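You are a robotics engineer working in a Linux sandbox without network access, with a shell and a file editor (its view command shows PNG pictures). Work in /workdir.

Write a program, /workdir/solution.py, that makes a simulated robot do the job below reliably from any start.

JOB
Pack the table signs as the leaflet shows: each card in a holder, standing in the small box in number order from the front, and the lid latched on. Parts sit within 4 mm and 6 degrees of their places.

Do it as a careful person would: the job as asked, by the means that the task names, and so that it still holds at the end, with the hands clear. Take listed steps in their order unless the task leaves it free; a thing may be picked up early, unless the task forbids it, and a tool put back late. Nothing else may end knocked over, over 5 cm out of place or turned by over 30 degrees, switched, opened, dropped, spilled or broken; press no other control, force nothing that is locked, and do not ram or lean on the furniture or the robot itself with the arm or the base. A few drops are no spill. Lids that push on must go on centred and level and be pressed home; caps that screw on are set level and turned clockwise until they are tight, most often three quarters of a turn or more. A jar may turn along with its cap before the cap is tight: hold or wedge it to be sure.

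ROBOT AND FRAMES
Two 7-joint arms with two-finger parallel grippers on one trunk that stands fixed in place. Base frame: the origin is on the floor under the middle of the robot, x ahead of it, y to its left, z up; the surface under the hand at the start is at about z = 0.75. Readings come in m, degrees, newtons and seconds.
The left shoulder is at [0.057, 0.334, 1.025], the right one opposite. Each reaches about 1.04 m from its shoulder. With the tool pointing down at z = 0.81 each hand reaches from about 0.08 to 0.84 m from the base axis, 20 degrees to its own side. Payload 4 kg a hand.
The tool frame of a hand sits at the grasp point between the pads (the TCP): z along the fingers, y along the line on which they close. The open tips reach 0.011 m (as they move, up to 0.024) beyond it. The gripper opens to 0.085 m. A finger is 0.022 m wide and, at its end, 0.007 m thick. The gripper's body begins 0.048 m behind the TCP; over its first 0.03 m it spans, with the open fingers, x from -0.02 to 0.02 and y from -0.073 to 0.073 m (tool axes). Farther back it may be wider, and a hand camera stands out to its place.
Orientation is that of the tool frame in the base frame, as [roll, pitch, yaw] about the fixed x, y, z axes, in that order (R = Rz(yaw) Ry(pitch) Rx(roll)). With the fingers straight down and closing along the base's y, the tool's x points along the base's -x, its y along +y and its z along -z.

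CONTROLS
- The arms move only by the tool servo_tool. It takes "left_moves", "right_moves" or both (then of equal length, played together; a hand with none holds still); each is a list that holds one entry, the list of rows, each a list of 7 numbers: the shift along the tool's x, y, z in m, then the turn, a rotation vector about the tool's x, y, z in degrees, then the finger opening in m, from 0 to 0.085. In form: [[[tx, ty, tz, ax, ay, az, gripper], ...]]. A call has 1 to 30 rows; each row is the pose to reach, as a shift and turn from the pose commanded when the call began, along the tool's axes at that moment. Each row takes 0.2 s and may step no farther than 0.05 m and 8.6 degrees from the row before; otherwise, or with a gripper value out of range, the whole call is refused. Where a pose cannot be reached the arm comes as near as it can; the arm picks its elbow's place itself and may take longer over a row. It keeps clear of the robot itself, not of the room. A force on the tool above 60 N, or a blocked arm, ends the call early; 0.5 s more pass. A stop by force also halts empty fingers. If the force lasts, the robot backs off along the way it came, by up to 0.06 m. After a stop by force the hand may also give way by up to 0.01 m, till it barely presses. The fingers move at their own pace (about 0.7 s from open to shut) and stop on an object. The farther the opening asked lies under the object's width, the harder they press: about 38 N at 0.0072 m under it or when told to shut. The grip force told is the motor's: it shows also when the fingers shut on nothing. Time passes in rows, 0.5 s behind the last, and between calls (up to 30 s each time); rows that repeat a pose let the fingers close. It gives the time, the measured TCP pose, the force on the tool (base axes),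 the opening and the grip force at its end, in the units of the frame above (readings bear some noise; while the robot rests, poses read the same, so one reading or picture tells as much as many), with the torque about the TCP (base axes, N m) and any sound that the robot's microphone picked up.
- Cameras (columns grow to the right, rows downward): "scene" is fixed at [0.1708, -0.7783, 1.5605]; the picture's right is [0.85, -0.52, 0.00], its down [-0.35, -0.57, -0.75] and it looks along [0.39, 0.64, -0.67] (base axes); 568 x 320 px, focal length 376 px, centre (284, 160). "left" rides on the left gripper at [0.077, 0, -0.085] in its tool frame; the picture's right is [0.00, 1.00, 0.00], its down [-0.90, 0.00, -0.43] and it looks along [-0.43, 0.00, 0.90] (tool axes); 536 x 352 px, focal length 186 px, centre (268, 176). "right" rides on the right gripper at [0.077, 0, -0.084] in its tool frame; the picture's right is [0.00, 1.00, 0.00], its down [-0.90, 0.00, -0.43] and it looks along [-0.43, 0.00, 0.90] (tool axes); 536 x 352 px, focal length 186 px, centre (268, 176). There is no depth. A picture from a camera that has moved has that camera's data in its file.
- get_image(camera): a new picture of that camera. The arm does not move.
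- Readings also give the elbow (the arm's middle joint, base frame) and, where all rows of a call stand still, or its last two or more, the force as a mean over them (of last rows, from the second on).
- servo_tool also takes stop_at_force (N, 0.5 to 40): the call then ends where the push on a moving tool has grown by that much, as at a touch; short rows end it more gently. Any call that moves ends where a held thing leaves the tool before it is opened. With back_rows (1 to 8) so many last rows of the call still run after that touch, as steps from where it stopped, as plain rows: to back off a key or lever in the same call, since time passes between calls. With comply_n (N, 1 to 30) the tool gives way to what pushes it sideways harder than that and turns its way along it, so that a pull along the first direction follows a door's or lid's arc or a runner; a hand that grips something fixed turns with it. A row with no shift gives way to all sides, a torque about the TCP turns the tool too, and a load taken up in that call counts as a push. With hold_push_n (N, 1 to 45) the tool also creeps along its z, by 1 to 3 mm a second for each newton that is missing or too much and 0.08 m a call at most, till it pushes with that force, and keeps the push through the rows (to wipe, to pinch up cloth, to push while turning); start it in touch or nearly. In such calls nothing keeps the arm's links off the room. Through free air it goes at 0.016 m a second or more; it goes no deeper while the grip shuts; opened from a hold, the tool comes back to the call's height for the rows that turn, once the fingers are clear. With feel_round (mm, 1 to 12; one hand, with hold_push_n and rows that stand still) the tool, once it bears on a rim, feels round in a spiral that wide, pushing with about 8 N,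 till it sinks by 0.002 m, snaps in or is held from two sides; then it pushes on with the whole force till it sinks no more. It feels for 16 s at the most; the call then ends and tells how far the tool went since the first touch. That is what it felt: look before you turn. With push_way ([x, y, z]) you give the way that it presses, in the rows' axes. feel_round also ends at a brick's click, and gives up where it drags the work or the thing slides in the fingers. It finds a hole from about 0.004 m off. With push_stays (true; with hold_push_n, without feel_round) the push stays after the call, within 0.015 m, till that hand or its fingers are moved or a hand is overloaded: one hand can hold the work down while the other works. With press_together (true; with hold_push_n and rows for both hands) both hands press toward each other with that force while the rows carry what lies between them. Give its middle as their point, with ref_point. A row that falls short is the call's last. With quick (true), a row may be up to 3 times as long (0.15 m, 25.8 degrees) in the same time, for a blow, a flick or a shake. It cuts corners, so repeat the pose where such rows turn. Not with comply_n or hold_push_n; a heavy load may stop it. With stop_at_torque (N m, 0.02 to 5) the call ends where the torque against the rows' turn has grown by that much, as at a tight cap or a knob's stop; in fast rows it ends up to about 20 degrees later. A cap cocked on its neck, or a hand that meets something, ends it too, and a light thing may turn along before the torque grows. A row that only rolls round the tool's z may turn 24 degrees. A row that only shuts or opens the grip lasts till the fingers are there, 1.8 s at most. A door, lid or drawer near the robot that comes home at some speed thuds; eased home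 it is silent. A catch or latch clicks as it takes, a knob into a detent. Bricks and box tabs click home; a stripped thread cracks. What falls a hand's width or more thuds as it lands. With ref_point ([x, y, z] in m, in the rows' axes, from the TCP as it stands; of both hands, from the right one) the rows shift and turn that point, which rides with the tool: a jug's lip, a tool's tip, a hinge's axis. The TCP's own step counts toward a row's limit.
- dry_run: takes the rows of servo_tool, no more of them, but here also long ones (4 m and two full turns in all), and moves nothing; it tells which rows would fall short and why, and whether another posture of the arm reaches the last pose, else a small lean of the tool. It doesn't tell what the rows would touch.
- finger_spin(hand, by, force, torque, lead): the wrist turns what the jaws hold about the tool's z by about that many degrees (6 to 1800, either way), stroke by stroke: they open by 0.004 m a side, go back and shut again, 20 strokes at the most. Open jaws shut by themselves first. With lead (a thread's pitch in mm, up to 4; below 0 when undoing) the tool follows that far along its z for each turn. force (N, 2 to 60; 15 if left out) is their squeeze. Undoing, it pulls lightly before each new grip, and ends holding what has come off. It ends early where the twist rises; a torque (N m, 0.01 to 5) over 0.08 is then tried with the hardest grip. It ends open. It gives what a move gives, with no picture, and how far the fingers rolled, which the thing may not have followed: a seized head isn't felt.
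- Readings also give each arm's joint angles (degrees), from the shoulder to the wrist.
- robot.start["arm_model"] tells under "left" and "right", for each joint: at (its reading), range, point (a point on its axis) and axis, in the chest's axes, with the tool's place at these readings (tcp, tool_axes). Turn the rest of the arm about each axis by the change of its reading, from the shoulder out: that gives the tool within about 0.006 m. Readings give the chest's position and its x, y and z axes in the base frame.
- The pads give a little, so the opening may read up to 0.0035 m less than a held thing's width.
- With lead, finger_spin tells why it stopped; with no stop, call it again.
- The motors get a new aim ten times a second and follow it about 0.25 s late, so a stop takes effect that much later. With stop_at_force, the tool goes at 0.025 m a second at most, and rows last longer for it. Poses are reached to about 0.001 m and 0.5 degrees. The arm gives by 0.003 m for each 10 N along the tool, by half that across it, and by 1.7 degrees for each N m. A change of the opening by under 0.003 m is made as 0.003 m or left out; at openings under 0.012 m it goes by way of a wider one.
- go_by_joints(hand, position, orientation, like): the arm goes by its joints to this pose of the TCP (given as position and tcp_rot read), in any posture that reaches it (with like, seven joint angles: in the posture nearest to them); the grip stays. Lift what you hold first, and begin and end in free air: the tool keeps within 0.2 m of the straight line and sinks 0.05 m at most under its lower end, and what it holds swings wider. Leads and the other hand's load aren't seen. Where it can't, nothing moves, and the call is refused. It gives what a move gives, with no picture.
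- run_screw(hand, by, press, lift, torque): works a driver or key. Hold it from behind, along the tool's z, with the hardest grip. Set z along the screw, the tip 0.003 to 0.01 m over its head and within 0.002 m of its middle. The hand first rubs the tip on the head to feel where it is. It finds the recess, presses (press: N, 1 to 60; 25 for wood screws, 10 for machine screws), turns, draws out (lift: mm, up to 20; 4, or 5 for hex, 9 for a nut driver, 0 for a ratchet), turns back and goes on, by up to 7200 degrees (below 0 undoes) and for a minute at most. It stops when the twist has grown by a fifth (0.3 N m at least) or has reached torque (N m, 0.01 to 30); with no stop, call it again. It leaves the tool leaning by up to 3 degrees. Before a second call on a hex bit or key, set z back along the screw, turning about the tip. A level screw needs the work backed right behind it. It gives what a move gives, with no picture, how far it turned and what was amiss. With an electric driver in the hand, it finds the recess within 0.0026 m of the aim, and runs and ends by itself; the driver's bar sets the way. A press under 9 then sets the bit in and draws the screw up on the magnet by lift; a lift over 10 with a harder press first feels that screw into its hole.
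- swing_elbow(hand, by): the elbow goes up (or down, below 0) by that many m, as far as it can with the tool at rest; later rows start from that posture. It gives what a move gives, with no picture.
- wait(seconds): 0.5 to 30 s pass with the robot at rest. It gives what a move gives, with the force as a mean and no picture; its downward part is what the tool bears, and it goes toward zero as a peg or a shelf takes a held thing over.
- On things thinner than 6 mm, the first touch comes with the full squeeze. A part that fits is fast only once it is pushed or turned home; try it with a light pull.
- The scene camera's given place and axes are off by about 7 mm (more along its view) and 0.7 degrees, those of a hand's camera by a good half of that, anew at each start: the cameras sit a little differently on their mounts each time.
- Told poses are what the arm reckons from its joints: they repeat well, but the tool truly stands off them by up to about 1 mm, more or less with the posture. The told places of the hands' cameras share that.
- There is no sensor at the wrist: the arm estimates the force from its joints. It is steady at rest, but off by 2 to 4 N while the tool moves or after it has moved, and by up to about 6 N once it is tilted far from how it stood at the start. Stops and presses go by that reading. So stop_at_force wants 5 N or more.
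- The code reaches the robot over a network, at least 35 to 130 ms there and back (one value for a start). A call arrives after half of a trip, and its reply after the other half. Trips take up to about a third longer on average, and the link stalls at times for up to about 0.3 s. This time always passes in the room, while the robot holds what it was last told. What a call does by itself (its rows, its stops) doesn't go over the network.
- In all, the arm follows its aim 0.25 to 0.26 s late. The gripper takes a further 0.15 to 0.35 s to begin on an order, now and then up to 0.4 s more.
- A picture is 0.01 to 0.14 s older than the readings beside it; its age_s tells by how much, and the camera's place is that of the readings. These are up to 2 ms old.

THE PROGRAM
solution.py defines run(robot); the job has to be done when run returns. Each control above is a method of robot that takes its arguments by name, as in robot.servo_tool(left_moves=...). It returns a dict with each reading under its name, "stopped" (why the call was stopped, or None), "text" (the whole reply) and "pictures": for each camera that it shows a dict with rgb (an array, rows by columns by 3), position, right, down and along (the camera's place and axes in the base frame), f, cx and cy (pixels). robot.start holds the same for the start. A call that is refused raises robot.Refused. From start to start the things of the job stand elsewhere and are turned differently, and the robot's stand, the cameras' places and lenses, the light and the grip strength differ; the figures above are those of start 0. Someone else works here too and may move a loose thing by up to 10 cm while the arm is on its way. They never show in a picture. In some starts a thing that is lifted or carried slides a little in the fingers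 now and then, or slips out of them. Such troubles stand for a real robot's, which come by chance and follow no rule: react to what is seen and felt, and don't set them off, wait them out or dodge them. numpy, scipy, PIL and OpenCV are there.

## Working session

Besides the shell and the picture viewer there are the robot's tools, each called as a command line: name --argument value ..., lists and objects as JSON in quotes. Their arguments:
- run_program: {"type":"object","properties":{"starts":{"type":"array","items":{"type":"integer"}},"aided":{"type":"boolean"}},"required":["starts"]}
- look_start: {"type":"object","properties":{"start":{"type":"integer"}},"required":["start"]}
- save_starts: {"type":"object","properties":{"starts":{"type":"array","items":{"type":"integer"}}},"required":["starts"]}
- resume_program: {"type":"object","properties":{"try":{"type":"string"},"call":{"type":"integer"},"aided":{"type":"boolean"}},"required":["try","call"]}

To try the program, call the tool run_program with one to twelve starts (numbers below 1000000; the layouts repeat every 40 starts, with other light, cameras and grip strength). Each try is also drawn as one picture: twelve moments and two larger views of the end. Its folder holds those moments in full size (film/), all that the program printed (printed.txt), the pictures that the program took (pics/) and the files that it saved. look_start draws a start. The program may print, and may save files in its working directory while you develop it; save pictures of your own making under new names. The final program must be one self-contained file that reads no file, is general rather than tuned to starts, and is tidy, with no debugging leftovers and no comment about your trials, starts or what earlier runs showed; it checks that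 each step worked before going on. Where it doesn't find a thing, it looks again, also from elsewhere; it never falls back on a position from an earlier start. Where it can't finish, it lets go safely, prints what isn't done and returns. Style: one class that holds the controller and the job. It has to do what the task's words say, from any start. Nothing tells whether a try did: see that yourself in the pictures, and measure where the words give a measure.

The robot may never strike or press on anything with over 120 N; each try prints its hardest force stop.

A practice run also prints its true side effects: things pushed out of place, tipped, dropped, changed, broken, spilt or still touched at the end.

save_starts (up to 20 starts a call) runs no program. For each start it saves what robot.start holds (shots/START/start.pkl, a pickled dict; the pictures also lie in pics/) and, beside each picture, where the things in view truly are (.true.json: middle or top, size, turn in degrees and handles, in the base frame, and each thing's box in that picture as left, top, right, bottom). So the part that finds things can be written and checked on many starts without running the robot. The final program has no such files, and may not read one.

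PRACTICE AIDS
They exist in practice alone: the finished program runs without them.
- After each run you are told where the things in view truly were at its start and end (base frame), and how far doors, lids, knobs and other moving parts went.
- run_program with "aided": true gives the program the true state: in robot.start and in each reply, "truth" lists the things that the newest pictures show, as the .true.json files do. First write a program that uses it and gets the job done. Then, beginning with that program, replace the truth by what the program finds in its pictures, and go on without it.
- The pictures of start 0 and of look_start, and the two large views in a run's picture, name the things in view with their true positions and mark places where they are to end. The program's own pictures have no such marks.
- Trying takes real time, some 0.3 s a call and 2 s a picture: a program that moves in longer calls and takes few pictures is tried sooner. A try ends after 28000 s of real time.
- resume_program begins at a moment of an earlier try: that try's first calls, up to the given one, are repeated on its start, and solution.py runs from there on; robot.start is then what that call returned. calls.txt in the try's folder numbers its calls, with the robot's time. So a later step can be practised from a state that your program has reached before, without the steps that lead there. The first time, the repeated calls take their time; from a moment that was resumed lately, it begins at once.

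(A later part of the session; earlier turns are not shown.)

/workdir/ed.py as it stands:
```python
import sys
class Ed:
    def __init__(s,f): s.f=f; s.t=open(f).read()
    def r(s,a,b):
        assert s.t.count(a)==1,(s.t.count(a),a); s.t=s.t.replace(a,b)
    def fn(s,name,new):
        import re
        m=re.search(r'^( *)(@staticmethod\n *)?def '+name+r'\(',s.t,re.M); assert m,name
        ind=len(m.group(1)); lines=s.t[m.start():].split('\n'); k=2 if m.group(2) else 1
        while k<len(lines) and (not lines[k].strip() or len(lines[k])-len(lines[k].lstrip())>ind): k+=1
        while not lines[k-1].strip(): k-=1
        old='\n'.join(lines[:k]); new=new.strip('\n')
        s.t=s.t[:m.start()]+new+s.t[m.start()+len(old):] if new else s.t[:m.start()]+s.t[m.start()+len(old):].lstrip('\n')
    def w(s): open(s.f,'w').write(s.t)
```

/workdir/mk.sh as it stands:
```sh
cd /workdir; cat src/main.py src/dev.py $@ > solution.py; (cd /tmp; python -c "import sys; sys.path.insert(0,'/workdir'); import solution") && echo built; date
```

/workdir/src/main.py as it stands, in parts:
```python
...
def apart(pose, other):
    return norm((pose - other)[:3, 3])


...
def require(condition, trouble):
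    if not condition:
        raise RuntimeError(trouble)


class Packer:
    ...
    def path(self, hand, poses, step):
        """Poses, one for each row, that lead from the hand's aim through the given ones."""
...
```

run_program --starts '[1,2,3,4,5,6]' --aided true

```text
start 1: the program ran to its end; ended at 146 s after 81 calls; force stops 0; side effects: none; picture: runs/072_start1/film.png
truly, at the start (base frame, m): small clear box middle [0.675, -0.17, 0.797], turned -94.0 degrees; lid with the black handle middle [0.662, -0.463, 0.769], turned 3.0 degrees; acrylic sign holder middle [0.552, 0.058, 0.781], turned -83.0 degrees; red table card middle [0.621, 0.24, 0.791], turned 7.0 degrees; acrylic sign holder middle [0.623, 0.065, 0.781], turned -93.0 degrees; yellow table card middle [0.629, 0.18, 0.791], turned 7.0 degrees; acrylic sign holder middle [0.698, 0.048, 0.781], turned -97.0 degrees; green table card middle [0.617, 0.27, 0.791], turned 7.0 degrees; acrylic sign holder middle [0.846, -0.012, 0.781], turned -95.0 degrees; blue table card middle [0.626, 0.206, 0.791], turned 7.0 degrees; card rack middle [0.623, 0.223, 0.76], turned 7.0 degrees; marker pack middle [0.615, 0.335, 0.759], turned -3.0 degrees; right latch of the small box middle [0.667, -0.284, 0.81], turned to 158.0 degrees (shut 0.0, open 158.0); left latch of the small box middle [0.683, -0.057, 0.81], turned to 158.0 degrees (shut 0.0, open 158.0)
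truly, at the end (base frame, m): small clear box middle [0.676, -0.176, 0.798], turned -95.0 degrees; lid with the black handle middle [0.662, -0.463, 0.769], turned 3.0 degrees; acrylic sign holder middle [0.552, 0.058, 0.781], turned -83.0 degrees; red table card middle [0.621, 0.24, 0.791], turned 7.0 degrees; acrylic sign holder middle [0.623, 0.065, 0.781], turned -93.0 degrees; yellow table card middle [0.629, 0.18, 0.791], turned 7.0 degrees; acrylic sign holder middle [0.708, 0.028, 0.781], turned -95.0 degrees; green table card middle [0.617, 0.27, 0.791], turned 7.0 degrees; acrylic sign holder middle [0.846, -0.012, 0.781], turned -95.0 degrees; blue table card middle [0.626, 0.206, 0.791], turned 7.0 degrees; brown kit box left front ear middle [0.567, 0.491, 0.751], turned to -0.0 degrees (shut 90.0, open 0.0); brown kit box left side middle [0.567, 0.613, 0.751], turned to 0.0 degrees (shut 90.0, open 0.0); marker pack middle [0.615, 0.335, 0.759], turned -3.0 degrees; brown kit box front wall middle [0.69, 0.49, 0.751], turned to -0.0 degrees (shut 90.0, open 0.0); brown kit box wall top middle [0.69, 0.46, 0.751], turned to -0.0 degrees (shut 90.0, open 0.0); right latch of the small box middle [0.665, -0.289, 0.81], turned to 158.0 degrees (shut 0.0, open 158.0)
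truly, parts that move: right latch of the small box turns from 0 (shut) to 158 (open) degrees: 158 at the start, 158 to 158 on the way, 158 at the end; left latch of the small box turns from 0 (shut) to 158 (open) degrees: 158 at the start, 158 to 158 on the way, 158 at the end; brown kit box left front ear turns from 90 (shut) to 0 (open) degrees: -0 at the start, -0 to -0 on the way, -0 at the end; brown kit box inner wall turns from 90 (shut) to 0 (open) degrees: -0 at the start, -0 to -0 on the way, -0 at the end; brown kit box wall top turns from 90 (shut) to 0 (open) degrees: -0 at the start, -0 to -0 on the way, -0 at the end; brown kit box front wall turns from 90 (shut) to 0 (open) degrees: -0 at the start, -0 to -0 on the way, -0 at the end; brown kit box left side turns from 90 (shut) to 0 (open) degrees: 0 at the start, 0 to 0 on the way, 0 at the end
  (call 8, picture 0)
Trouble: row 1 steps farther than a row can; nothing moved.
  (call 24, picture 7)
Trouble: row 1 steps farther than a row can; nothing moved.
  (call 41, picture 14)
Trouble: row 1 steps farther than a row can; nothing moved.
  (call 58, picture 21)
Trouble: row 1 steps farther than a row can; nothing moved.
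Not done: the left latch is not raised, nor is what comes after that.
t 145.9 calls 77 pictures 28

start 2: the program ran to its end; ended at 147 s after 81 calls; force stops 0; side effects: none; picture: runs/072_start2/film.png
truly, at the start (base frame, m): small clear box middle [0.561, -0.097, 0.797], turned -107.0 degrees; lid with the black handle middle [0.553, -0.414, 0.769], turned -50.0 degrees; acrylic sign holder middle [0.447, 0.132, 0.781], turned -84.0 degrees; red table card middle [0.511, 0.315, 0.791], turned 5.0 degrees; acrylic sign holder middle [0.53, 0.139, 0.781], turned -89.0 degrees; yellow table card middle [0.516, 0.256, 0.791], turned 5.0 degrees; acrylic sign holder middle [0.606, 0.132, 0.781], turned -86.0 degrees; green table card middle [0.508, 0.345, 0.791], turned 5.0 degrees; acrylic sign holder middle [0.752, 0.118, 0.781], turned -86.0 degrees; blue table card middle [0.514, 0.282, 0.791], turned 5.0 degrees; card rack middle [0.512, 0.299, 0.76], turned 5.0 degrees; right latch of the small box middle [0.528, -0.205, 0.81], turned to 158.0 degrees (shut 0.0, open 158.0); marker pack middle [0.515, 0.435, 0.759], turned -3.0 degrees; left latch of the small box middle [0.595, 0.012, 0.81], turned to 158.0 degrees (shut 0.0, open 158.0); red timer middle [0.665, 0.435, 0.759], turned -95.0 degrees; brown kit box inner wall middle [0.59, 0.531, 0.751], turned to -0.0 degrees (shut 90.0, open 0.0)
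truly, at the end (base frame, m): small clear box middle [0.561, -0.097, 0.797], turned -107.0 degrees; lid with the black handle middle [0.553, -0.414, 0.769], turned -50.0 degrees; acrylic sign holder middle [0.447, 0.132, 0.781], turned -84.0 degrees; red table card middle [0.511, 0.315, 0.791], turned 5.0 degrees; acrylic sign holder middle [0.53, 0.139, 0.781], turned -89.0 degrees; yellow table card middle [0.516, 0.256, 0.791], turned 5.0 degrees; acrylic sign holder middle [0.606, 0.123, 0.781], turned -86.0 degrees; green table card middle [0.508, 0.345, 0.791], turned 5.0 degrees; acrylic sign holder middle [0.752, 0.118, 0.781], turned -86.0 degrees; blue table card middle [0.514, 0.282, 0.791], turned 5.0 degrees; marker pack middle [0.515, 0.435, 0.759], turned -3.0 degrees; brown kit box left front ear middle [0.467, 0.591, 0.751], turned to -0.0 degrees (shut 90.0, open 0.0); brown kit box inner wall middle [0.59, 0.531, 0.751], turned to -0.0 degrees (shut 90.0, open 0.0); brown kit box wall top middle [0.59, 0.56, 0.751], turned to -0.0 degrees (shut 90.0, open 0.0); brown kit box front wall middle [0.59, 0.59, 0.751], turned to -0.0 degrees (shut 90.0, open 0.0); card rack middle [0.512, 0.299, 0.76], turned 5.0 degrees
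truly, parts that move: right latch of the small box turns from 0 (shut) to 158 (open) degrees: 158 at the start, 158 to 158 on the way, 158 at the end; left latch of the small box turns from 0 (shut) to 158 (open) degrees: 158 at the start, 158 to 158 on the way, 158 at the end; brown kit box inner wall turns from 90 (shut) to 0 (open) degrees: -0 at the start, -0 to -0 on the way, -0 at the end; brown kit box front wall turns from 90 (shut) to 0 (open) degrees: -0 at the start, -0 to -0 on the way, -0 at the end; brown kit box wall top turns from 90 (shut) to 0 (open) degrees: -0 at the start, -0 to -0 on the way, -0 at the end; brown kit box left front ear turns from 90 (shut) to 0 (open) degrees: -0 at the start, -0 to -0 on the way, -0 at the end
  (call 8, picture 0)
Trouble: row 1 steps farther than a row can; nothing moved.
  (call 24, picture 7)
Trouble: row 1 steps farther than a row can; nothing moved.
  (call 41, picture 14)
Trouble: row 1 steps farther than a row can; nothing moved.
  (call 58, picture 21)
Trouble: row 1 steps farther than a row can; nothing moved.
Not done: the left latch is not raised, nor is what comes after that.
t 146.5 calls 77 pictures 28

start 3: the program ran to its end; ended at 296 s after 161 calls; force stops 0; side effects: none; picture: runs/072_start3/film.png
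truly, at the start (base frame, m): small clear box middle [0.607, -0.134, 0.797], turned -92.0 degrees; lid with the black handle middle [0.646, -0.438, 0.769], turned 175.0 degrees; acrylic sign holder middle [0.513, 0.16, 0.781], turned 91.0 degrees; red table card middle [0.706, 0.272, 0.791], turned -7.0 degrees; acrylic sign holder middle [0.582, 0.077, 0.781], turned -91.0 degrees; yellow table card middle [0.699, 0.212, 0.791], turned -7.0 degrees; acrylic sign holder middle [0.664, 0.096, 0.781], turned -85.0 degrees; green table card middle [0.71, 0.302, 0.791], turned -7.0 degrees; acrylic sign holder middle [0.812, 0.062, 0.781], turned -73.0 degrees; blue table card middle [0.702, 0.238, 0.791], turned -7.0 degrees; marker pack middle [0.565, 0.385, 0.759], turned -3.0 degrees; right latch of the small box middle [0.603, -0.247, 0.81], turned to 158.0 degrees (shut 0.0, open 158.0); card rack middle [0.704, 0.255, 0.76], turned -7.0 degrees; left latch of the small box middle [0.611, -0.02, 0.81], turned to 158.0 degrees (shut 0.0, open 158.0); red timer middle [0.715, 0.385, 0.759], turned -95.0 degrees; brown kit box inner wall middle [0.64, 0.481, 0.751], turned to -0.0 degrees (shut 90.0, open 0.0)
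truly, at the end (base frame, m): small clear box middle [0.609, -0.141, 0.798], turned -93.0 degrees; lid with the black handle middle [0.611, -0.141, 0.851], turned -93.0 degrees; acrylic sign holder middle [0.513, 0.16, 0.781], turned 91.0 degrees; acrylic sign holder middle [0.564, 0.065, 0.781], turned -99.0 degrees; acrylic sign holder middle [0.665, 0.095, 0.781], turned -85.0 degrees; acrylic sign holder middle [0.812, 0.062, 0.781], turned -73.0 degrees; marker pack middle [0.565, 0.385, 0.759], turned -3.0 degrees; right latch of the small box middle [0.604, -0.248, 0.84], turned to 0.0 degrees (shut 0.0, open 158.0); brown kit box right front ear middle [0.763, 0.541, 0.751], turned to -0.0 degrees (shut 90.0, open 0.0); brown kit box right side middle [0.763, 0.663, 0.751], turned to 0.0 degrees (shut 90.0, open 0.0)
truly, parts that move: right latch of the small box turns from 0 (shut) to 158 (open) degrees: 158 at the start, -0 to 158 on the way, 0 at the end; left latch of the small box turns from 0 (shut) to 158 (open) degrees: 158 at the start, -0 to 158 on the way, 0 at the end; brown kit box inner wall turns from 90 (shut) to 0 (open) degrees: -0 at the start, -0 to -0 on the way, -0 at the end; brown kit box left front ear turns from 90 (shut) to 0 (open) degrees: -0 at the start, -0 to -0 on the way, -0 at the end; brown kit box wall top turns from 90 (shut) to 0 (open) degrees: -0 at the start, -0 to -0 on the way, -0 at the end; brown kit box left side turns from 90 (shut) to 0 (open) degrees: 0 at the start, 0 to 0 on the way, 0 at the end; brown kit box front wall turns from 90 (shut) to 0 (open) degrees: -0 at the start, -0 to -0 on the way, -0 at the end; brown kit box right front ear turns from 90 (shut) to 0 (open) degrees: -0 at the start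, -0 to -0 on the way, -0 at the end
  (call 8, picture 0)
  (call 33, picture 10)
  MISS raise_latch left [ 1.6 -0.6 -2.9 -0.  -0.4  0. ] [613.1  -5.3 787.   -0.  -50.  -92.5] [-18.  80. -65.  77.  22.  38.  72.] call 51
  lid [  50.1 -297.8   19.3] 0 -5 0.84 call 83 picture 28
DROP [9.0, -147.0, 130.0] call 96 picture 30 [([-10.0, -226.0, 54.0], 21, -93)]
Trouble: dropped.
  (call 96, picture 30)
  lid [  -8.8 -227.6   54.6] 21 87 0.87 call 109 picture 36
The signs are packed and the lid is latched.
t 295.6 calls 161 pictures 48

start 4: the program ran to its end; ended at 209 s after 113 calls; force stops 0; side effects: none; picture: runs/072_start4/film.png
truly, at the start (base frame, m): small clear box middle [0.528, -0.19, 0.797], turned -93.0 degrees; lid with the black handle middle [0.487, -0.474, 0.769], turned -114.0 degrees; acrylic sign holder middle [0.424, 0.063, 0.781], turned -80.0 degrees; red table card middle [0.566, 0.236, 0.791], turned -10.0 degrees; acrylic sign holder middle [0.491, 0.057, 0.781], turned -89.0 degrees; yellow table card middle [0.556, 0.177, 0.791], turned -10.0 degrees; acrylic sign holder middle [0.561, 0.037, 0.781], turned -94.0 degrees; green table card middle [0.572, 0.266, 0.791], turned -10.0 degrees; acrylic sign holder middle [0.683, 0.02, 0.781], turned -91.0 degrees; blue table card middle [0.56, 0.203, 0.791], turned -10.0 degrees; right latch of the small box middle [0.522, -0.304, 0.81], turned to 158.0 degrees (shut 0.0, open 158.0); left latch of the small box middle [0.533, -0.077, 0.81], turned to 158.0 degrees (shut 0.0, open 158.0); card rack middle [0.563, 0.219, 0.76], turned -10.0 degrees; marker pack middle [0.465, 0.335, 0.759], turned -3.0 degrees; red timer middle [0.615, 0.335, 0.759], turned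 -95.0 degrees; brown kit box inner wall middle [0.54, 0.431, 0.751], turned to -0.0 degrees (shut 90.0, open 0.0)
truly, at the end (base frame, m): small clear box middle [0.527, -0.258, 0.798], turned -95.0 degrees; lid with the black handle middle [0.487, -0.474, 0.769], turned -114.0 degrees; acrylic sign holder middle [0.424, 0.063, 0.781], turned -80.0 degrees; red table card middle [0.566, 0.236, 0.791], turned -10.0 degrees; acrylic sign holder middle [0.491, 0.057, 0.781], turned -89.0 degrees; yellow table card middle [0.556, 0.177, 0.791], turned -10.0 degrees; acrylic sign holder middle [0.56, 0.0, 0.781], turned -90.0 degrees; green table card middle [0.572, 0.266, 0.791], turned -10.0 degrees; acrylic sign holder middle [0.683, 0.02, 0.781], turned -91.0 degrees; blue table card middle [0.56, 0.203, 0.791], turned -10.0 degrees; right latch of the small box middle [0.516, -0.371, 0.81], turned to 157.9 degrees (shut 0.0, open 158.0); brown kit box left front ear middle [0.417, 0.491, 0.751], turned to -0.0 degrees (shut 90.0, open 0.0); brown kit box front wall middle [0.54, 0.49, 0.751], turned to -0.0 degrees (shut 90.0, open 0.0); brown kit box inner wall middle [0.54, 0.431, 0.751], turned to -0.0 degrees (shut 90.0, open 0.0); brown kit box left side middle [0.417, 0.613, 0.751], turned to 0.0 degrees (shut 90.0, open 0.0); marker pack middle [0.465, 0.335, 0.759], turned -3.0 degrees
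truly, parts that move: right latch of the small box turns from 0 (shut) to 158 (open) degrees: 158 at the start, 157.9 to 158 on the way, 157.9 at the end; left latch of the small box turns from 0 (shut) to 158 (open) degrees: 158 at the start, 154 to 158 on the way, 154 at the end; brown kit box inner wall turns from 90 (shut) to 0 (open) degrees: -0 at the start, -0 to -0 on the way, -0 at the end; brown kit box wall top turns from 90 (shut) to 0 (open) degrees: -0 at the start, -0 to -0 on the way, -0 at the end; brown kit box front wall turns from 90 (shut) to 0 (open) degrees: -0 at the start, -0 to -0 on the way, -0 at the end; brown kit box left side turns from 90 (shut) to 0 (open) degrees: 0 at the start, 0 to 0 on the way, 0 at the end; brown kit box left front ear turns from 90 (shut) to 0 (open) degrees: -0 at the start, -0 to -0 on the way, -0 at the end
  (call 8, picture 0)
  (call 33, picture 10)
  (call 59, picture 20)
  (call 85, picture 30)
Not done: the left latch is not raised, nor is what comes after that.
t 209.2 calls 113 pictures 40

start 5: the program ran to its end; ended at 184 s after 100 calls; force stops 0; side effects: none; picture: runs/072_start5/film.png
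truly, at the start (base frame, m): small clear box middle [0.559, -0.038, 0.797], turned -91.0 degrees; lid with the black handle middle [0.591, -0.34, 0.769], turned 91.0 degrees; acrylic sign holder middle [0.467, 0.173, 0.781], turned -90.0 degrees; red table card middle [0.638, 0.368, 0.791], turned 9.0 degrees; acrylic sign holder middle [0.535, 0.173, 0.781], turned -95.0 degrees; yellow table card middle [0.648, 0.309, 0.791], turned 9.0 degrees; acrylic sign holder middle [0.614, 0.183, 0.781], turned -88.0 degrees; green table card middle [0.633, 0.398, 0.791], turned 9.0 degrees; acrylic sign holder middle [0.766, 0.141, 0.781], turned -106.0 degrees; blue table card middle [0.644, 0.335, 0.791], turned 9.0 degrees; right latch of the small box middle [0.558, -0.151, 0.81], turned to 158.0 degrees (shut 0.0, open 158.0); left latch of the small box middle [0.56, 0.076, 0.81], turned to 158.0 degrees (shut 0.0, open 158.0); marker pack middle [0.515, 0.485, 0.759], turned -3.0 degrees; card rack middle [0.641, 0.351, 0.76], turned 9.0 degrees; red timer middle [0.665, 0.485, 0.759], turned -95.0 degrees; table sign leaflet middle [0.804, -0.231, 0.895], turned -92.0 degrees
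truly, at the end (base frame, m): small clear box middle [0.497, -0.109, 0.798], turned -93.0 degrees; lid with the black handle middle [0.591, -0.34, 0.769], turned 91.0 degrees; acrylic sign holder middle [0.467, 0.173, 0.781], turned -90.0 degrees; red table card middle [0.638, 0.368, 0.791], turned 9.0 degrees; acrylic sign holder middle [0.532, 0.15, 0.781], turned -93.0 degrees; yellow table card middle [0.648, 0.309, 0.791], turned 9.0 degrees; acrylic sign holder middle [0.614, 0.183, 0.781], turned -88.0 degrees; green table card middle [0.633, 0.398, 0.791], turned 9.0 degrees; acrylic sign holder middle [0.766, 0.141, 0.781], turned -106.0 degrees; blue table card middle [0.644, 0.335, 0.791], turned 9.0 degrees; marker pack middle [0.515, 0.485, 0.759], turned -3.0 degrees; brown kit box left front ear middle [0.467, 0.641, 0.751], turned to -0.0 degrees (shut 90.0, open 0.0); brown kit box inner wall middle [0.59, 0.581, 0.751], turned to -0.0 degrees (shut 90.0, open 0.0); brown kit box wall top middle [0.59, 0.61, 0.751], turned to -0.0 degrees (shut 90.0, open 0.0); brown kit box front wall middle [0.59, 0.64, 0.751], turned to -0.0 degrees (shut 90.0, open 0.0); red timer middle [0.665, 0.485, 0.759], turned -95.0 degrees
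truly, parts that move: right latch of the small box turns from 0 (shut) to 158 (open) degrees: 158 at the start, 157.9 to 158 on the way, 157.9 at the end; left latch of the small box turns from 0 (shut) to 158 (open) degrees: 158 at the start, 149.7 to 158 on the way, 150 at the end; brown kit box inner wall turns from 90 (shut) to 0 (open) degrees: -0 at the start, -0 to -0 on the way, -0 at the end; brown kit box wall top turns from 90 (shut) to 0 (open) degrees: -0 at the start, -0 to -0 on the way, -0 at the end; brown kit box left side turns from 90 (shut) to 0 (open) degrees: 0 at the start, 0 to 0 on the way, 0 at the end; brown kit box left front ear turns from 90 (shut) to 0 (open) degrees: -0 at the start, -0 to -0 on the way, -0 at the end; brown kit box front wall turns from 90 (shut) to 0 (open) degrees: -0 at the start, -0 to -0 on the way, -0 at the end
  (call 8, picture 0)
Trouble: the box is not where it was seen.
  (call 21, picture 6)
  (call 46, picture 16)
  (call 72, picture 26)
Not done: the left latch is not raised, nor is what comes after that.
t 184.4 calls 100 pictures 36

start 6: the program crashed; ended at 144 s after 84 calls; force stops 0; side effects: none; picture: runs/072_start6/film.png
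truly, at the start (base frame, m): small clear box middle [0.572, -0.183, 0.797], turned -90.0 degrees; lid with the black handle middle [0.565, -0.449, 0.769], turned -176.0 degrees; acrylic sign holder middle [0.457, 0.04, 0.781], turned -92.0 degrees; red table card middle [0.704, 0.222, 0.791], turned 16.0 degrees; acrylic sign holder middle [0.538, 0.054, 0.781], turned -83.0 degrees; yellow table card middle [0.721, 0.164, 0.791], turned 16.0 degrees; acrylic sign holder middle [0.623, 0.039, 0.781], turned -85.0 degrees; green table card middle [0.696, 0.251, 0.791], turned 16.0 degrees; acrylic sign holder middle [0.81, -0.001, 0.781], turned -64.0 degrees; blue table card middle [0.714, 0.19, 0.791], turned 16.0 degrees; brown kit box left side middle [0.467, 0.613, 0.751], turned to 0.0 degrees (shut 90.0, open 0.0); brown kit box left back ear middle [0.467, 0.736, 0.751], turned to 0.0 degrees (shut 90.0, open 0.0); brown kit box left front ear middle [0.467, 0.491, 0.751], turned to -0.0 degrees (shut 90.0, open 0.0); brown kit box middle [0.59, 0.613, 0.751], turned 0.0 degrees; right latch of the small box middle [0.572, -0.297, 0.81], turned to 158.0 degrees (shut 0.0, open 158.0); brown kit box back wall middle [0.59, 0.736, 0.751], turned to -0.0 degrees (shut 90.0, open 0.0)
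truly, at the end (base frame, m): small clear box middle [0.572, -0.201, 0.798], turned -90.0 degrees; lid with the black handle middle [0.565, -0.449, 0.769], turned -176.0 degrees; acrylic sign holder middle [0.457, 0.04, 0.781], turned -92.0 degrees; red table card middle [0.704, 0.222, 0.791], turned 16.0 degrees; acrylic sign holder middle [0.522, 0.034, 0.781], turned -93.0 degrees; yellow table card middle [0.721, 0.164, 0.791], turned 16.0 degrees; acrylic sign holder middle [0.625, 0.036, 0.781], turned -85.0 degrees; green table card middle [0.696, 0.251, 0.791], turned 16.0 degrees; acrylic sign holder middle [0.81, -0.001, 0.781], turned -64.0 degrees; blue table card middle [0.714, 0.19, 0.791], turned 16.0 degrees; right latch of the small box middle [0.571, -0.323, 0.83], turned to 66.6 degrees (shut 0.0, open 158.0); left latch of the small box middle [0.573, -0.079, 0.819], turned to 108.4 degrees (shut 0.0, open 158.0); brown kit box left front ear middle [0.467, 0.491, 0.751], turned to -0.0 degrees (shut 90.0, open 0.0); brown kit box left side middle [0.467, 0.613, 0.751], turned to 0.0 degrees (shut 90.0, open 0.0); brown kit box front wall middle [0.59, 0.49, 0.751], turned to -0.0 degrees (shut 90.0, open 0.0); brown kit box wall top middle [0.59, 0.46, 0.751], turned to -0.0 degrees (shut 90.0, open 0.0)
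truly, parts that move: brown kit box left side turns from 90 (shut) to 0 (open) degrees: 0 at the start, 0 to 0 on the way, 0 at the end; brown kit box left back ear turns from 90 (shut) to 0 (open) degrees: 0 at the start, 0 to 0 on the way, 0 at the end; brown kit box left front ear turns from 90 (shut) to 0 (open) degrees: -0 at the start, -0 to -0 on the way, -0 at the end; right latch of the small box turns from 0 (shut) to 158 (open) degrees: 158 at the start, 66.6 to 158 on the way, 66.6 at the end; brown kit box back wall turns from 90 (shut) to 0 (open) degrees: -0 at the start, -0 to -0 on the way, -0 at the end; brown kit box front wall turns from 90 (shut) to 0 (open) degrees: -0 at the start, -0 to -0 on the way, -0 at the end; brown kit box wall top turns from 90 (shut) to 0 (open) degrees: -0 at the start, -0 to -0 on the way, -0 at the end; brown kit box inner wall turns from 90 (shut) to 0 (open) degrees: -0 at the start, -0 to -0 on the way, -0 at the end
  (call 8, picture 0)
  (call 33, picture 10)
  MISS raise_latch left [ 2.  -1.8 -2.7  0.2 -0.3  0.3] [574.1 -65.5 786.9  -0.  -50.  -90.9] [-14.  79. -64.  84.  29.  27.  60.] call 51
  MISS raise_latch left [-2.8  1.4  3.2 -0.2  0.2 -0.1] [575.3  10.8 871.6  -0.  -50.  -90.9] [-24.  73. -71.  88.  26.  36.  62.] call 54
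solution.py:1425: RuntimeWarning: invalid value encountered in arccos
  print("  lid", (inv(self.box) @ lid @ (0, 0, 19, 1))[:3], round(np.degrees(np.arccos(lid[2, 2]))), round(yaw_of(lid)), round(match(self.overview, LID, lid), 2), "call", self.calls, "picture", self.count)
Traceback (most recent call last):
  File "solution.py", line 1396, in run
    try: d.run()
         ~~~~~^^
  File "solution.py", line 1280, in run
    if not self.persist(*step):
           ~~~~~~~~~~~~^^^^^^^
  File "solution.py", line 1255, in persist
    act(*what)
    ~~~^^^^^^^
  File "solution.py", line 1197, in put_lid_on
    self.take_lid()
    ~~~~~~~~~~~~~^^
  File "solution.py", line 1180, in take_lid
    guess = facing(self.find_lid(), 30)
                   ~~~~~~~~~~~~~^^
  File "solution.py", line 1425, in find_lid
    print("  lid", (inv(self.box) @ lid @ (0, 0, 19, 1))[:3], round(np.degrees(np.arccos(lid[2, 2]))), round(yaw_of(lid)), round(match(self.overview, LID, lid), 2), "call", self.calls, "picture", self.count)
                                                              ~~~~~^^^^^^^^^^^^^^^^^^^^^^^^^^^^^^^^^^
ValueError: cannot convert float NaN to integer
```

```bash
cd /workdir && cat > /tmp/e1.py <<'E'
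import sys; sys.path.insert(0,'/workdir')
from ed import Ed
e=Ed('/workdir/src/main.py')
e.r('''step=12, stop_at_force=12)
''','''step=12, stop_at_force=12)
        require(apart(self.aim[hand], start) < 22, f"something is in the way of the {hand} hand")
''')
e.w()
E
python /tmp/e1.py; sed -i 's/np.arccos(lid\[2, 2\])/np.arccos(min(1, lid[2, 2]))/' src/x12.py; cp src/main.py src/main_v3b.py; sh mk.sh
```

```text
built
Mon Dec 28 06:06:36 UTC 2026
```

run_program --starts '[120,121,122,123,124,125,126,127,128,129,130,131]' --aided true

```text
start 120: the program ran to its end; ended at 601 s after 334 calls; force stops 0; side effects: none; picture: runs/073_start120/film.png
truly, at the start (base frame, m): small clear box middle [0.541, -0.086, 0.797], turned -88.0 degrees; lid with the black handle middle [0.522, -0.376, 0.769], turned 48.0 degrees; acrylic sign holder middle [0.411, 0.137, 0.781], turned -90.0 degrees; red table card middle [0.538, 0.329, 0.791], turned -10.0 degrees; acrylic sign holder middle [0.51, 0.139, 0.781], turned -88.0 degrees; yellow table card middle [0.528, 0.27, 0.791], turned -10.0 degrees; acrylic sign holder middle [0.58, 0.132, 0.781], turned -93.0 degrees; green table card middle [0.543, 0.359, 0.791], turned -10.0 degrees; acrylic sign holder middle [0.701, 0.138, 0.781], turned -62.0 degrees; blue table card middle [0.532, 0.296, 0.791], turned -10.0 degrees; card rack middle [0.535, 0.313, 0.76], turned -10.0 degrees; marker pack middle [0.465, 0.435, 0.759], turned -3.0 degrees; left latch of the small box middle [0.537, 0.027, 0.81], turned to 158.0 degrees (shut 0.0, open 158.0); right latch of the small box middle [0.545, -0.2, 0.81], turned to 158.0 degrees (shut 0.0, open 158.0); red timer middle [0.615, 0.435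, 0.759], turned -95.0 degrees; brown kit box inner wall middle [0.54, 0.531, 0.751], turned to -0.0 degrees (shut 90.0, open 0.0)
truly, at the end (base frame, m): small clear box middle [0.542, -0.087, 0.797], turned -88.0 degrees; lid with the black handle middle [0.542, -0.088, 0.85], turned 92.0 degrees; acrylic sign holder middle [0.522, -0.086, 0.785], turned -88.0 degrees; red table card middle [0.481, -0.087, 0.793], turned -88.0 degrees; acrylic sign holder middle [0.603, -0.084, 0.785], turned -88.0 degrees; yellow table card middle [0.521, -0.086, 0.793], turned -88.0 degrees; acrylic sign holder middle [0.481, -0.088, 0.785], turned -88.0 degrees; green table card middle [0.563, -0.085, 0.793], turned -88.0 degrees; acrylic sign holder middle [0.563, -0.085, 0.785], turned -88.0 degrees; blue table card middle [0.603, -0.083, 0.793], turned -88.0 degrees; brown kit box left front ear middle [0.417, 0.591, 0.751], turned to -0.0 degrees (shut 90.0, open 0.0); brown kit box inner wall middle [0.54, 0.531, 0.751], turned to -0.0 degrees (shut 90.0, open 0.0); brown kit box wall top middle [0.54, 0.56, 0.751], turned to -0.0 degrees (shut 90.0, open 0.0); brown kit box front wall middle [0.54, 0.59, 0.751], turned to -0.0 degrees (shut 90.0, open 0.0); red timer middle [0.615, 0.435, 0.759], turned -95.0 degrees; brown kit box left side middle [0.417, 0.713, 0.751], turned to 0.0 degrees (shut 90.0, open 0.0)
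truly, parts that move: left latch of the small box turns from 0 (shut) to 158 (open) degrees: 158 at the start, -0 to 158 on the way, 0 at the end; right latch of the small box turns from 0 (shut) to 158 (open) degrees: 158 at the start, -0 to 158 on the way, 0 at the end; brown kit box inner wall turns from 90 (shut) to 0 (open) degrees: -0 at the start, -0 to -0 on the way, -0 at the end; brown kit box left front ear turns from 90 (shut) to 0 (open) degrees: -0 at the start, -0 to -0 on the way, -0 at the end; brown kit box wall top turns from 90 (shut) to 0 (open) degrees: -0 at the start, -0 to -0 on the way, -0 at the end; brown kit box front wall turns from 90 (shut) to 0 (open) degrees: -0 at the start, -0 to -0 on the way, -0 at the end; brown kit box left side turns from 90 (shut) to 0 (open) degrees: 0 at the start, 0 to 0 on the way, 0 at the end
  (call 8, picture 0)
The yellow card met the edge of its holder.
The yellow card met the edge of its holder.
  thud measure_card call 178
Trouble: the left hand lost what it held.
  (call 178, picture 48)
  askew 0.38 [14, 389, 55] 20 true [([14, 389, 53], 20)] call 192 picture 54
  rescue [ 13.8 390.5  51.5] [20.2  0.6 -9.9] left [484.1 295.  855.   20.2   0.6 -10. ] call 192 picture 54
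The blue card met the edge of its holder.
The signs are packed and the lid is latched.
t 601.1 calls 334 pictures 93

start 121: the program ran to its end; ended at 521 s after 297 calls; force stops 1, the hardest at 60 N; side effects: none; picture: runs/073_start121/film.png
truly, at the start (base frame, m): small clear box middle [0.675, -0.17, 0.797], turned -94.0 degrees; lid with the black handle middle [0.662, -0.463, 0.769], turned 3.0 degrees; acrylic sign holder middle [0.552, 0.058, 0.781], turned -83.0 degrees; red table card middle [0.621, 0.24, 0.791], turned 7.0 degrees; acrylic sign holder middle [0.623, 0.065, 0.781], turned -93.0 degrees; yellow table card middle [0.629, 0.18, 0.791], turned 7.0 degrees; acrylic sign holder middle [0.698, 0.048, 0.781], turned -97.0 degrees; green table card middle [0.617, 0.27, 0.791], turned 7.0 degrees; acrylic sign holder middle [0.846, -0.012, 0.781], turned -95.0 degrees; blue table card middle [0.626, 0.206, 0.791], turned 7.0 degrees; right latch of the small box middle [0.667, -0.284, 0.81], turned to 158.0 degrees (shut 0.0, open 158.0); left latch of the small box middle [0.683, -0.057, 0.81], turned to 158.0 degrees (shut 0.0, open 158.0); card rack middle [0.623, 0.223, 0.76], turned 7.0 degrees; marker pack middle [0.615, 0.335, 0.759], turned -3.0 degrees
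truly, at the end (base frame, m): small clear box middle [0.678, -0.171, 0.797], turned -95.0 degrees; lid with the black handle middle [0.677, -0.17, 0.85], turned 85.0 degrees; acrylic sign holder middle [0.657, -0.17, 0.785], turned -94.0 degrees; red table card middle [0.617, -0.166, 0.793], turned -95.0 degrees; acrylic sign holder middle [0.617, -0.166, 0.785], turned -95.0 degrees; yellow table card middle [0.657, -0.17, 0.793], turned -94.0 degrees; acrylic sign holder middle [0.738, -0.177, 0.785], turned -95.0 degrees; green table card middle [0.697, -0.174, 0.793], turned -94.0 degrees; acrylic sign holder middle [0.698, -0.173, 0.785], turned -94.0 degrees; blue table card middle [0.738, -0.176, 0.793], turned -95.0 degrees; brown kit box left front ear middle [0.567, 0.491, 0.751], turned to -0.0 degrees (shut 90.0, open 0.0); brown kit box left side middle [0.567, 0.613, 0.751], turned to 0.0 degrees (shut 90.0, open 0.0); marker pack middle [0.615, 0.335, 0.759], turned -3.0 degrees; right latch of the small box middle [0.669, -0.278, 0.84], turned to -0.0 degrees (shut 0.0, open 158.0); brown kit box front wall middle [0.69, 0.49, 0.751], turned to -0.0 degrees (shut 90.0, open 0.0); brown kit box inner wall middle [0.69, 0.431, 0.751], turned to -0.0 degrees (shut 90.0, open 0.0)
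truly, parts that move: right latch of the small box turns from 0 (shut) to 158 (open) degrees: 158 at the start, 0 to 158 on the way, -0 at the end; left latch of the small box turns from 0 (shut) to 158 (open) degrees: 158 at the start, -0 to 158 on the way, -0 at the end; brown kit box left front ear turns from 90 (shut) to 0 (open) degrees: -0 at the start, -0 to -0 on the way, -0 at the end; brown kit box inner wall turns from 90 (shut) to 0 (open) degrees: -0 at the start, -0 to -0 on the way, -0 at the end; brown kit box wall top turns from 90 (shut) to 0 (open) degrees: -0 at the start, -0 to -0 on the way, -0 at the end; brown kit box left side turns from 90 (shut) to 0 (open) degrees: 0 at the start, 0 to 0 on the way, 0 at the end; brown kit box front wall turns from 90 (shut) to 0 (open) degrees: -0 at the start, -0 to -0 on the way, -0 at the end
  (call 8, picture 0)
The signs are packed and the lid is latched.
t 521.2 calls 297 pictures 79

start 122: the program ran to its end; ended at 592 s after 323 calls; force stops 1, the hardest at 60 N; side effects: none; picture: runs/073_start122/film.png
truly, at the start (base frame, m): small clear box middle [0.561, -0.097, 0.797], turned -107.0 degrees; lid with the black handle middle [0.553, -0.414, 0.769], turned -50.0 degrees; acrylic sign holder middle [0.447, 0.132, 0.781], turned -84.0 degrees; red table card middle [0.511, 0.315, 0.791], turned 5.0 degrees; acrylic sign holder middle [0.53, 0.139, 0.781], turned -89.0 degrees; yellow table card middle [0.516, 0.256, 0.791], turned 5.0 degrees; acrylic sign holder middle [0.606, 0.132, 0.781], turned -86.0 degrees; green table card middle [0.508, 0.345, 0.791], turned 5.0 degrees; acrylic sign holder middle [0.752, 0.118, 0.781], turned -86.0 degrees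; blue table card middle [0.514, 0.282, 0.791], turned 5.0 degrees; right latch of the small box middle [0.528, -0.205, 0.81], turned to 158.0 degrees (shut 0.0, open 158.0); left latch of the small box middle [0.595, 0.012, 0.81], turned to 158.0 degrees (shut 0.0, open 158.0); card rack middle [0.512, 0.299, 0.76], turned 5.0 degrees; table sign leaflet middle [0.805, -0.304, 0.895], turned -92.0 degrees; marker pack middle [0.515, 0.435, 0.759], turned -3.0 degrees
truly, at the end (base frame, m): small clear box middle [0.565, -0.098, 0.797], turned -107.0 degrees; lid with the black handle middle [0.566, -0.097, 0.85], turned 73.0 degrees; acrylic sign holder middle [0.546, -0.092, 0.785], turned -107.0 degrees; red table card middle [0.508, -0.081, 0.793], turned -107.0 degrees; acrylic sign holder middle [0.624, -0.116, 0.785], turned -107.0 degrees; yellow table card middle [0.546, -0.091, 0.793], turned -107.0 degrees; acrylic sign holder middle [0.507, -0.082, 0.785], turned -107.0 degrees; green table card middle [0.584, -0.104, 0.793], turned -106.0 degrees; acrylic sign holder middle [0.584, -0.105, 0.785], turned -106.0 degrees; blue table card middle [0.624, -0.115, 0.793], turned 73.0 degrees; marker pack middle [0.515, 0.435, 0.759], turned -3.0 degrees; brown kit box left front ear middle [0.467, 0.591, 0.751], turned to -0.0 degrees (shut 90.0, open 0.0); brown kit box inner wall middle [0.59, 0.531, 0.751], turned to -0.0 degrees (shut 90.0, open 0.0); brown kit box wall top middle [0.59, 0.56, 0.751], turned to -0.0 degrees (shut 90.0, open 0.0); brown kit box front wall middle [0.59, 0.59, 0.751], turned to -0.0 degrees (shut 90.0, open 0.0); card rack middle [0.512, 0.304, 0.76], turned 5.0 degrees
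truly, parts that move: right latch of the small box turns from 0 (shut) to 158 (open) degrees: 158 at the start, -0 to 158 on the way, -0 at the end; left latch of the small box turns from 0 (shut) to 158 (open) degrees: 158 at the start, -0 to 158 on the way, -0 at the end; brown kit box inner wall turns from 90 (shut) to 0 (open) degrees: -0 at the start, -0 to -0 on the way, -0 at the end; brown kit box left front ear turns from 90 (shut) to 0 (open) degrees: -0 at the start, -0 to -0 on the way, -0 at the end; brown kit box wall top turns from 90 (shut) to 0 (open) degrees: -0 at the start, -0 to -0 on the way, -0 at the end; brown kit box front wall turns from 90 (shut) to 0 (open) degrees: -0 at the start, -0 to -0 on the way, -0 at the end
  (call 9, picture 0)
Trouble: the holder has been moved.
  (call 67, picture 18)
Trouble: the blue card has been moved.
  (call 194, picture 56)
  askew 0.56 [-161, 358, 40] 6 true [([-159, 357, 41], 6)] call 208 picture 62
  rescue [-160.4  358.    36.1] [-5.6 -0.1  5.1] right [456.8 291.2 824.1  -5.8 -25.    6.4] call 208 picture 62
The signs are packed and the lid is latched.
t 591.5 calls 323 pictures 91

start 123: the program ran to its end; ended at 490 s after 296 calls; force stops 0; side effects: none; picture: runs/073_start123/film.png
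truly, at the start (base frame, m): small clear box middle [0.607, -0.134, 0.797], turned -92.0 degrees; lid with the black handle middle [0.646, -0.438, 0.769], turned 175.0 degrees; acrylic sign holder middle [0.513, 0.16, 0.781], turned 91.0 degrees; red table card middle [0.706, 0.272, 0.791], turned -7.0 degrees; acrylic sign holder middle [0.582, 0.077, 0.781], turned -91.0 degrees; yellow table card middle [0.699, 0.212, 0.791], turned -7.0 degrees; acrylic sign holder middle [0.664, 0.096, 0.781], turned -85.0 degrees; green table card middle [0.71, 0.302, 0.791], turned -7.0 degrees; acrylic sign holder middle [0.812, 0.062, 0.781], turned -73.0 degrees; blue table card middle [0.702, 0.238, 0.791], turned -7.0 degrees; right latch of the small box middle [0.603, -0.247, 0.81], turned to 158.0 degrees (shut 0.0, open 158.0); left latch of the small box middle [0.611, -0.02, 0.81], turned to 158.0 degrees (shut 0.0, open 158.0); marker pack middle [0.565, 0.385, 0.759], turned -3.0 degrees
truly, at the end (base frame, m): small clear box middle [0.608, -0.135, 0.797], turned -92.0 degrees; lid with the black handle middle [0.608, -0.136, 0.85], turned -92.0 degrees; acrylic sign holder middle [0.587, -0.134, 0.785], turned 88.0 degrees; red table card middle [0.547, -0.132, 0.793], turned -92.0 degrees; acrylic sign holder middle [0.669, -0.137, 0.785], turned -92.0 degrees; yellow table card middle [0.587, -0.133, 0.793], turned -92.0 degrees; acrylic sign holder middle [0.547, -0.133, 0.785], turned -92.0 degrees; green table card middle [0.628, -0.135, 0.793], turned -92.0 degrees; acrylic sign holder middle [0.628, -0.135, 0.785], turned -92.0 degrees; blue table card middle [0.669, -0.137, 0.793], turned -93.0 degrees; right latch of the small box middle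 [0.604, -0.242, 0.84], turned to 0.0 degrees (shut 0.0, open 158.0); red timer middle [0.715, 0.385, 0.759], turned -95.0 degrees; brown kit box right front ear middle [0.763, 0.541, 0.751], turned to -0.0 degrees (shut 90.0, open 0.0); card rack middle [0.704, 0.259, 0.76], turned -7.0 degrees; brown kit box right side middle [0.763, 0.663, 0.751], turned to 0.0 degrees (shut 90.0, open 0.0)
truly, parts that move: right latch of the small box turns from 0 (shut) to 158 (open) degrees: 158 at the start, -0 to 158 on the way, 0 at the end; left latch of the small box turns from 0 (shut) to 158 (open) degrees: 158 at the start, -0 to 158 on the way, -0 at the end; brown kit box inner wall turns from 90 (shut) to 0 (open) degrees: -0 at the start, -0 to -0 on the way, -0 at the end; brown kit box left front ear turns from 90 (shut) to 0 (open) degrees: -0 at the start, -0 to -0 on the way, -0 at the end; brown kit box wall top turns from 90 (shut) to 0 (open) degrees: -0 at the start, -0 to -0 on the way, -0 at the end; brown kit box left side turns from 90 (shut) to 0 (open) degrees: 0 at the start, 0 to 0 on the way, 0 at the end; brown kit box front wall turns from 90 (shut) to 0 (open) degrees: -0 at the start, -0 to -0 on the way, -0 at the end; brown kit box right front ear turns from 90 (shut) to 0 (open) degrees: -0 at the start, -0 to -0 on the way, -0 at the end
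  (call 8, picture 0)
Trouble: the holder is not where it was seen.
  (call 43, picture 12)
The signs are packed and the lid is latched.
t 489.9 calls 296 pictures 83

start 124: the program ran to its end; ended at 560 s after 311 calls; force stops 0; side effects: none; picture: runs/073_start124/film.png
truly, at the start (base frame, m): small clear box middle [0.528, -0.191, 0.797], turned -93.0 degrees; lid with the black handle middle [0.487, -0.474, 0.769], turned -114.0 degrees; acrylic sign holder middle [0.425, 0.063, 0.781], turned -80.0 degrees; red table card middle [0.566, 0.236, 0.791], turned -10.0 degrees; acrylic sign holder middle [0.491, 0.057, 0.781], turned -89.0 degrees; yellow table card middle [0.556, 0.177, 0.791], turned -10.0 degrees; acrylic sign holder middle [0.561, 0.037, 0.781], turned -94.0 degrees; green table card middle [0.572, 0.266, 0.791], turned -10.0 degrees; acrylic sign holder middle [0.683, 0.02, 0.781], turned -91.0 degrees; blue table card middle [0.56, 0.203, 0.791], turned -10.0 degrees; right latch of the small box middle [0.522, -0.304, 0.81], turned to 158.0 degrees (shut 0.0, open 158.0); left latch of the small box middle [0.533, -0.077, 0.81], turned to 158.0 degrees (shut 0.0, open 158.0); card rack middle [0.563, 0.219, 0.76], turned -10.0 degrees; marker pack middle [0.465, 0.335, 0.759], turned -3.0 degrees; red timer middle [0.615, 0.335, 0.759], turned -95.0 degrees; brown kit box inner wall middle [0.54, 0.431, 0.751], turned to -0.0 degrees (shut 90.0, open 0.0)
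truly, at the end (base frame, m): small clear box middle [0.529, -0.194, 0.797], turned -93.0 degrees; lid with the black handle middle [0.53, -0.193, 0.85], turned -93.0 degrees; acrylic sign holder middle [0.508, -0.194, 0.785], turned -93.0 degrees; red table card middle [0.468, -0.192, 0.793], turned -93.0 degrees; acrylic sign holder middle [0.591, -0.197, 0.785], turned -93.0 degrees; yellow table card middle [0.508, -0.194, 0.793], turned -93.0 degrees; acrylic sign holder middle [0.468, -0.191, 0.785], turned -93.0 degrees; green table card middle [0.549, -0.195, 0.793], turned -93.0 degrees; acrylic sign holder middle [0.549, -0.195, 0.785], turned -93.0 degrees; blue table card middle [0.59, -0.197, 0.793], turned -93.0 degrees; brown kit box left front ear middle [0.417, 0.491, 0.751], turned to -0.0 degrees (shut 90.0, open 0.0); right latch of the small box middle [0.524, -0.301, 0.84], turned to 0.0 degrees (shut 0.0, open 158.0); brown kit box front wall middle [0.54, 0.49, 0.751], turned to -0.0 degrees (shut 90.0, open 0.0); brown kit box wall top middle [0.54, 0.46, 0.751], turned to -0.0 degrees (shut 90.0, open 0.0); brown kit box inner wall middle [0.54, 0.431, 0.751], turned to -0.0 degrees (shut 90.0, open 0.0); brown kit box left side middle [0.417, 0.613, 0.751], turned to 0.0 degrees (shut 90.0, open 0.0)
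truly, parts that move: right latch of the small box turns from 0 (shut) to 158 (open) degrees: 158 at the start, -0 to 158 on the way, 0 at the end; left latch of the small box turns from 0 (shut) to 158 (open) degrees: 158 at the start, -0 to 158 on the way, 0 at the end; brown kit box inner wall turns from 90 (shut) to 0 (open) degrees: -0 at the start, -0 to -0 on the way, -0 at the end; brown kit box wall top turns from 90 (shut) to 0 (open) degrees: -0 at the start, -0 to -0 on the way, -0 at the end; brown kit box left front ear turns from 90 (shut) to 0 (open) degrees: -0 at the start, -0 to -0 on the way, -0 at the end; brown kit box front wall turns from 90 (shut) to 0 (open) degrees: -0 at the start, -0 to -0 on the way, -0 at the end; brown kit box left side turns from 90 (shut) to 0 (open) degrees: 0 at the start, 0 to 0 on the way, 0 at the end
  (call 8, picture 0)
Trouble: the holder has been moved.
  (call 66, picture 18)
Trouble: the blue card has been moved.
  (call 192, picture 56)
  askew 0.49 [16, 406, 41] 0 true [([16, 406, 41], 0)] call 206 picture 62
The signs are packed and the lid is latched.
t 559.6 calls 311 pictures 91

start 125: the program ran to its end; ended at 718 s after 254 calls; force stops 0; side effects: sign holder on the floor; picture: runs/073_start125/film.png
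truly, at the start (base frame, m): small clear box middle [0.559, -0.038, 0.797], turned -91.0 degrees; lid with the black handle middle [0.591, -0.34, 0.769], turned 91.0 degrees; acrylic sign holder middle [0.467, 0.173, 0.781], turned -90.0 degrees; red table card middle [0.638, 0.368, 0.791], turned 9.0 degrees; acrylic sign holder middle [0.535, 0.173, 0.781], turned -95.0 degrees; yellow table card middle [0.648, 0.309, 0.791], turned 9.0 degrees; acrylic sign holder middle [0.614, 0.183, 0.781], turned -88.0 degrees; green table card middle [0.633, 0.398, 0.791], turned 9.0 degrees; acrylic sign holder middle [0.766, 0.141, 0.781], turned -106.0 degrees; blue table card middle [0.644, 0.335, 0.791], turned 9.0 degrees; right latch of the small box middle [0.558, -0.151, 0.81], turned to 158.0 degrees (shut 0.0, open 158.0); left latch of the small box middle [0.56, 0.076, 0.81], turned to 158.0 degrees (shut 0.0, open 158.0); card rack middle [0.641, 0.351, 0.76], turned 9.0 degrees; table sign leaflet middle [0.804, -0.231, 0.895], turned -92.0 degrees; marker pack middle [0.515, 0.485, 0.759], turned -3.0 degrees; red timer middle [0.665, 0.485, 0.759], turned -95.0 degrees
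truly, at the end (base frame, m): small clear box middle [0.559, -0.038, 0.797], turned -91.0 degrees; lid with the black handle middle [0.591, -0.34, 0.769], turned 91.0 degrees; acrylic sign holder middle [0.272, 0.178, 0.011], turned -80.0 degrees; red table card middle [0.638, 0.368, 0.791], turned 9.0 degrees; acrylic sign holder middle [0.62, -0.038, 0.785], turned -90.0 degrees; yellow table card middle [0.648, 0.309, 0.791], turned 9.0 degrees; acrylic sign holder middle [0.498, -0.037, 0.785], turned -90.0 degrees; green table card middle [0.633, 0.398, 0.791], turned 9.0 degrees; acrylic sign holder middle [0.539, -0.038, 0.785], turned -91.0 degrees; blue table card middle [0.644, 0.335, 0.791], turned 9.0 degrees; marker pack middle [0.515, 0.485, 0.759], turned -3.0 degrees; left latch of the small box middle [0.56, 0.076, 0.81], turned to 157.9 degrees (shut 0.0, open 158.0); brown kit box left front ear middle [0.467, 0.641, 0.751], turned to -0.0 degrees (shut 90.0, open 0.0); brown kit box inner wall middle [0.59, 0.581, 0.751], turned to -0.0 degrees (shut 90.0, open 0.0); brown kit box wall top middle [0.59, 0.61, 0.751], turned to -0.0 degrees (shut 90.0, open 0.0); card rack middle [0.641, 0.351, 0.76], turned 9.0 degrees
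truly, parts that move: right latch of the small box turns from 0 (shut) to 158 (open) degrees: 158 at the start, 157.9 to 158 on the way, 157.9 at the end; left latch of the small box turns from 0 (shut) to 158 (open) degrees: 158 at the start, 157.9 to 158 on the way, 157.9 at the end; brown kit box left front ear turns from 90 (shut) to 0 (open) degrees: -0 at the start, -0 to -0 on the way, -0 at the end; brown kit box inner wall turns from 90 (shut) to 0 (open) degrees: -0 at the start, -0 to -0 on the way, -0 at the end; brown kit box wall top turns from 90 (shut) to 0 (open) degrees: -0 at the start, -0 to -0 on the way, -0 at the end; brown kit box front wall turns from 90 (shut) to 0 (open) degrees: -0 at the start, -0 to -0 on the way, -0 at the end
.1] right [427.2 268.7 830.7  34.9 -18.1 -76.6] call 226 picture 85
  MISS rescue right [ 8.3  0.3  4.3  0.3 -2.1 -3. ] [384.1 279.4 970.   34.9 -18.1 -76.6] [  78.   54.    2.   46.   37.   80. -157.] call 228
Trouble: what has fallen is not where it was seen.
  (call 230, picture 86)
  MISS survey right [-3.8  7.6 10.   0.   0.  -0.3] [384.2 279.3 955.   34.9 -18.2 -76.5] [  72.   61.  -22.   41.   58.   89. -166.] call 232
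  MISS survey right [ 375.3 -440.   388.5  -42.1   30.5  117.3] [ 500. -400. 1045.   -0.  -35.   60.] [  72.   61.  -22.   41.   58.   89. -166.] call 234
Trouble: the right arm fell short.
  (call 234, picture 86)
  MISS survey right [-3.9  7.4 10.   0.  -0.  -0. ] [384.1 279.2 955.   34.9 -18.4 -76.2] [  72.   61.  -22.   41.   58.   89. -166.] call 236
  MISS survey right [-156.4 -629.2   64.1    3.    19.8   73.7] [ 505. -350. 1060.   -0.  -22.   -0.] [  72.   61.  -22.   41.   58.   89. -166.] call 238
Trouble: the right arm fell short.
  (call 238, picture 86)
  MISS survey right [-3.8  7.2 10.1  0.   0.   0. ] [384.  279.2 955.   34.9 -18.4 -76.2] [  72.   61.  -22.   41.   58.   89. -166.] call 240
  MISS survey right [ -24.8 -636.   110.4  -13.    19.6   89.4] [ 570. -330. 1050.   -0.  -30.   20.] [  72.   61.  -22.   41.   58.   89. -166.] call 242
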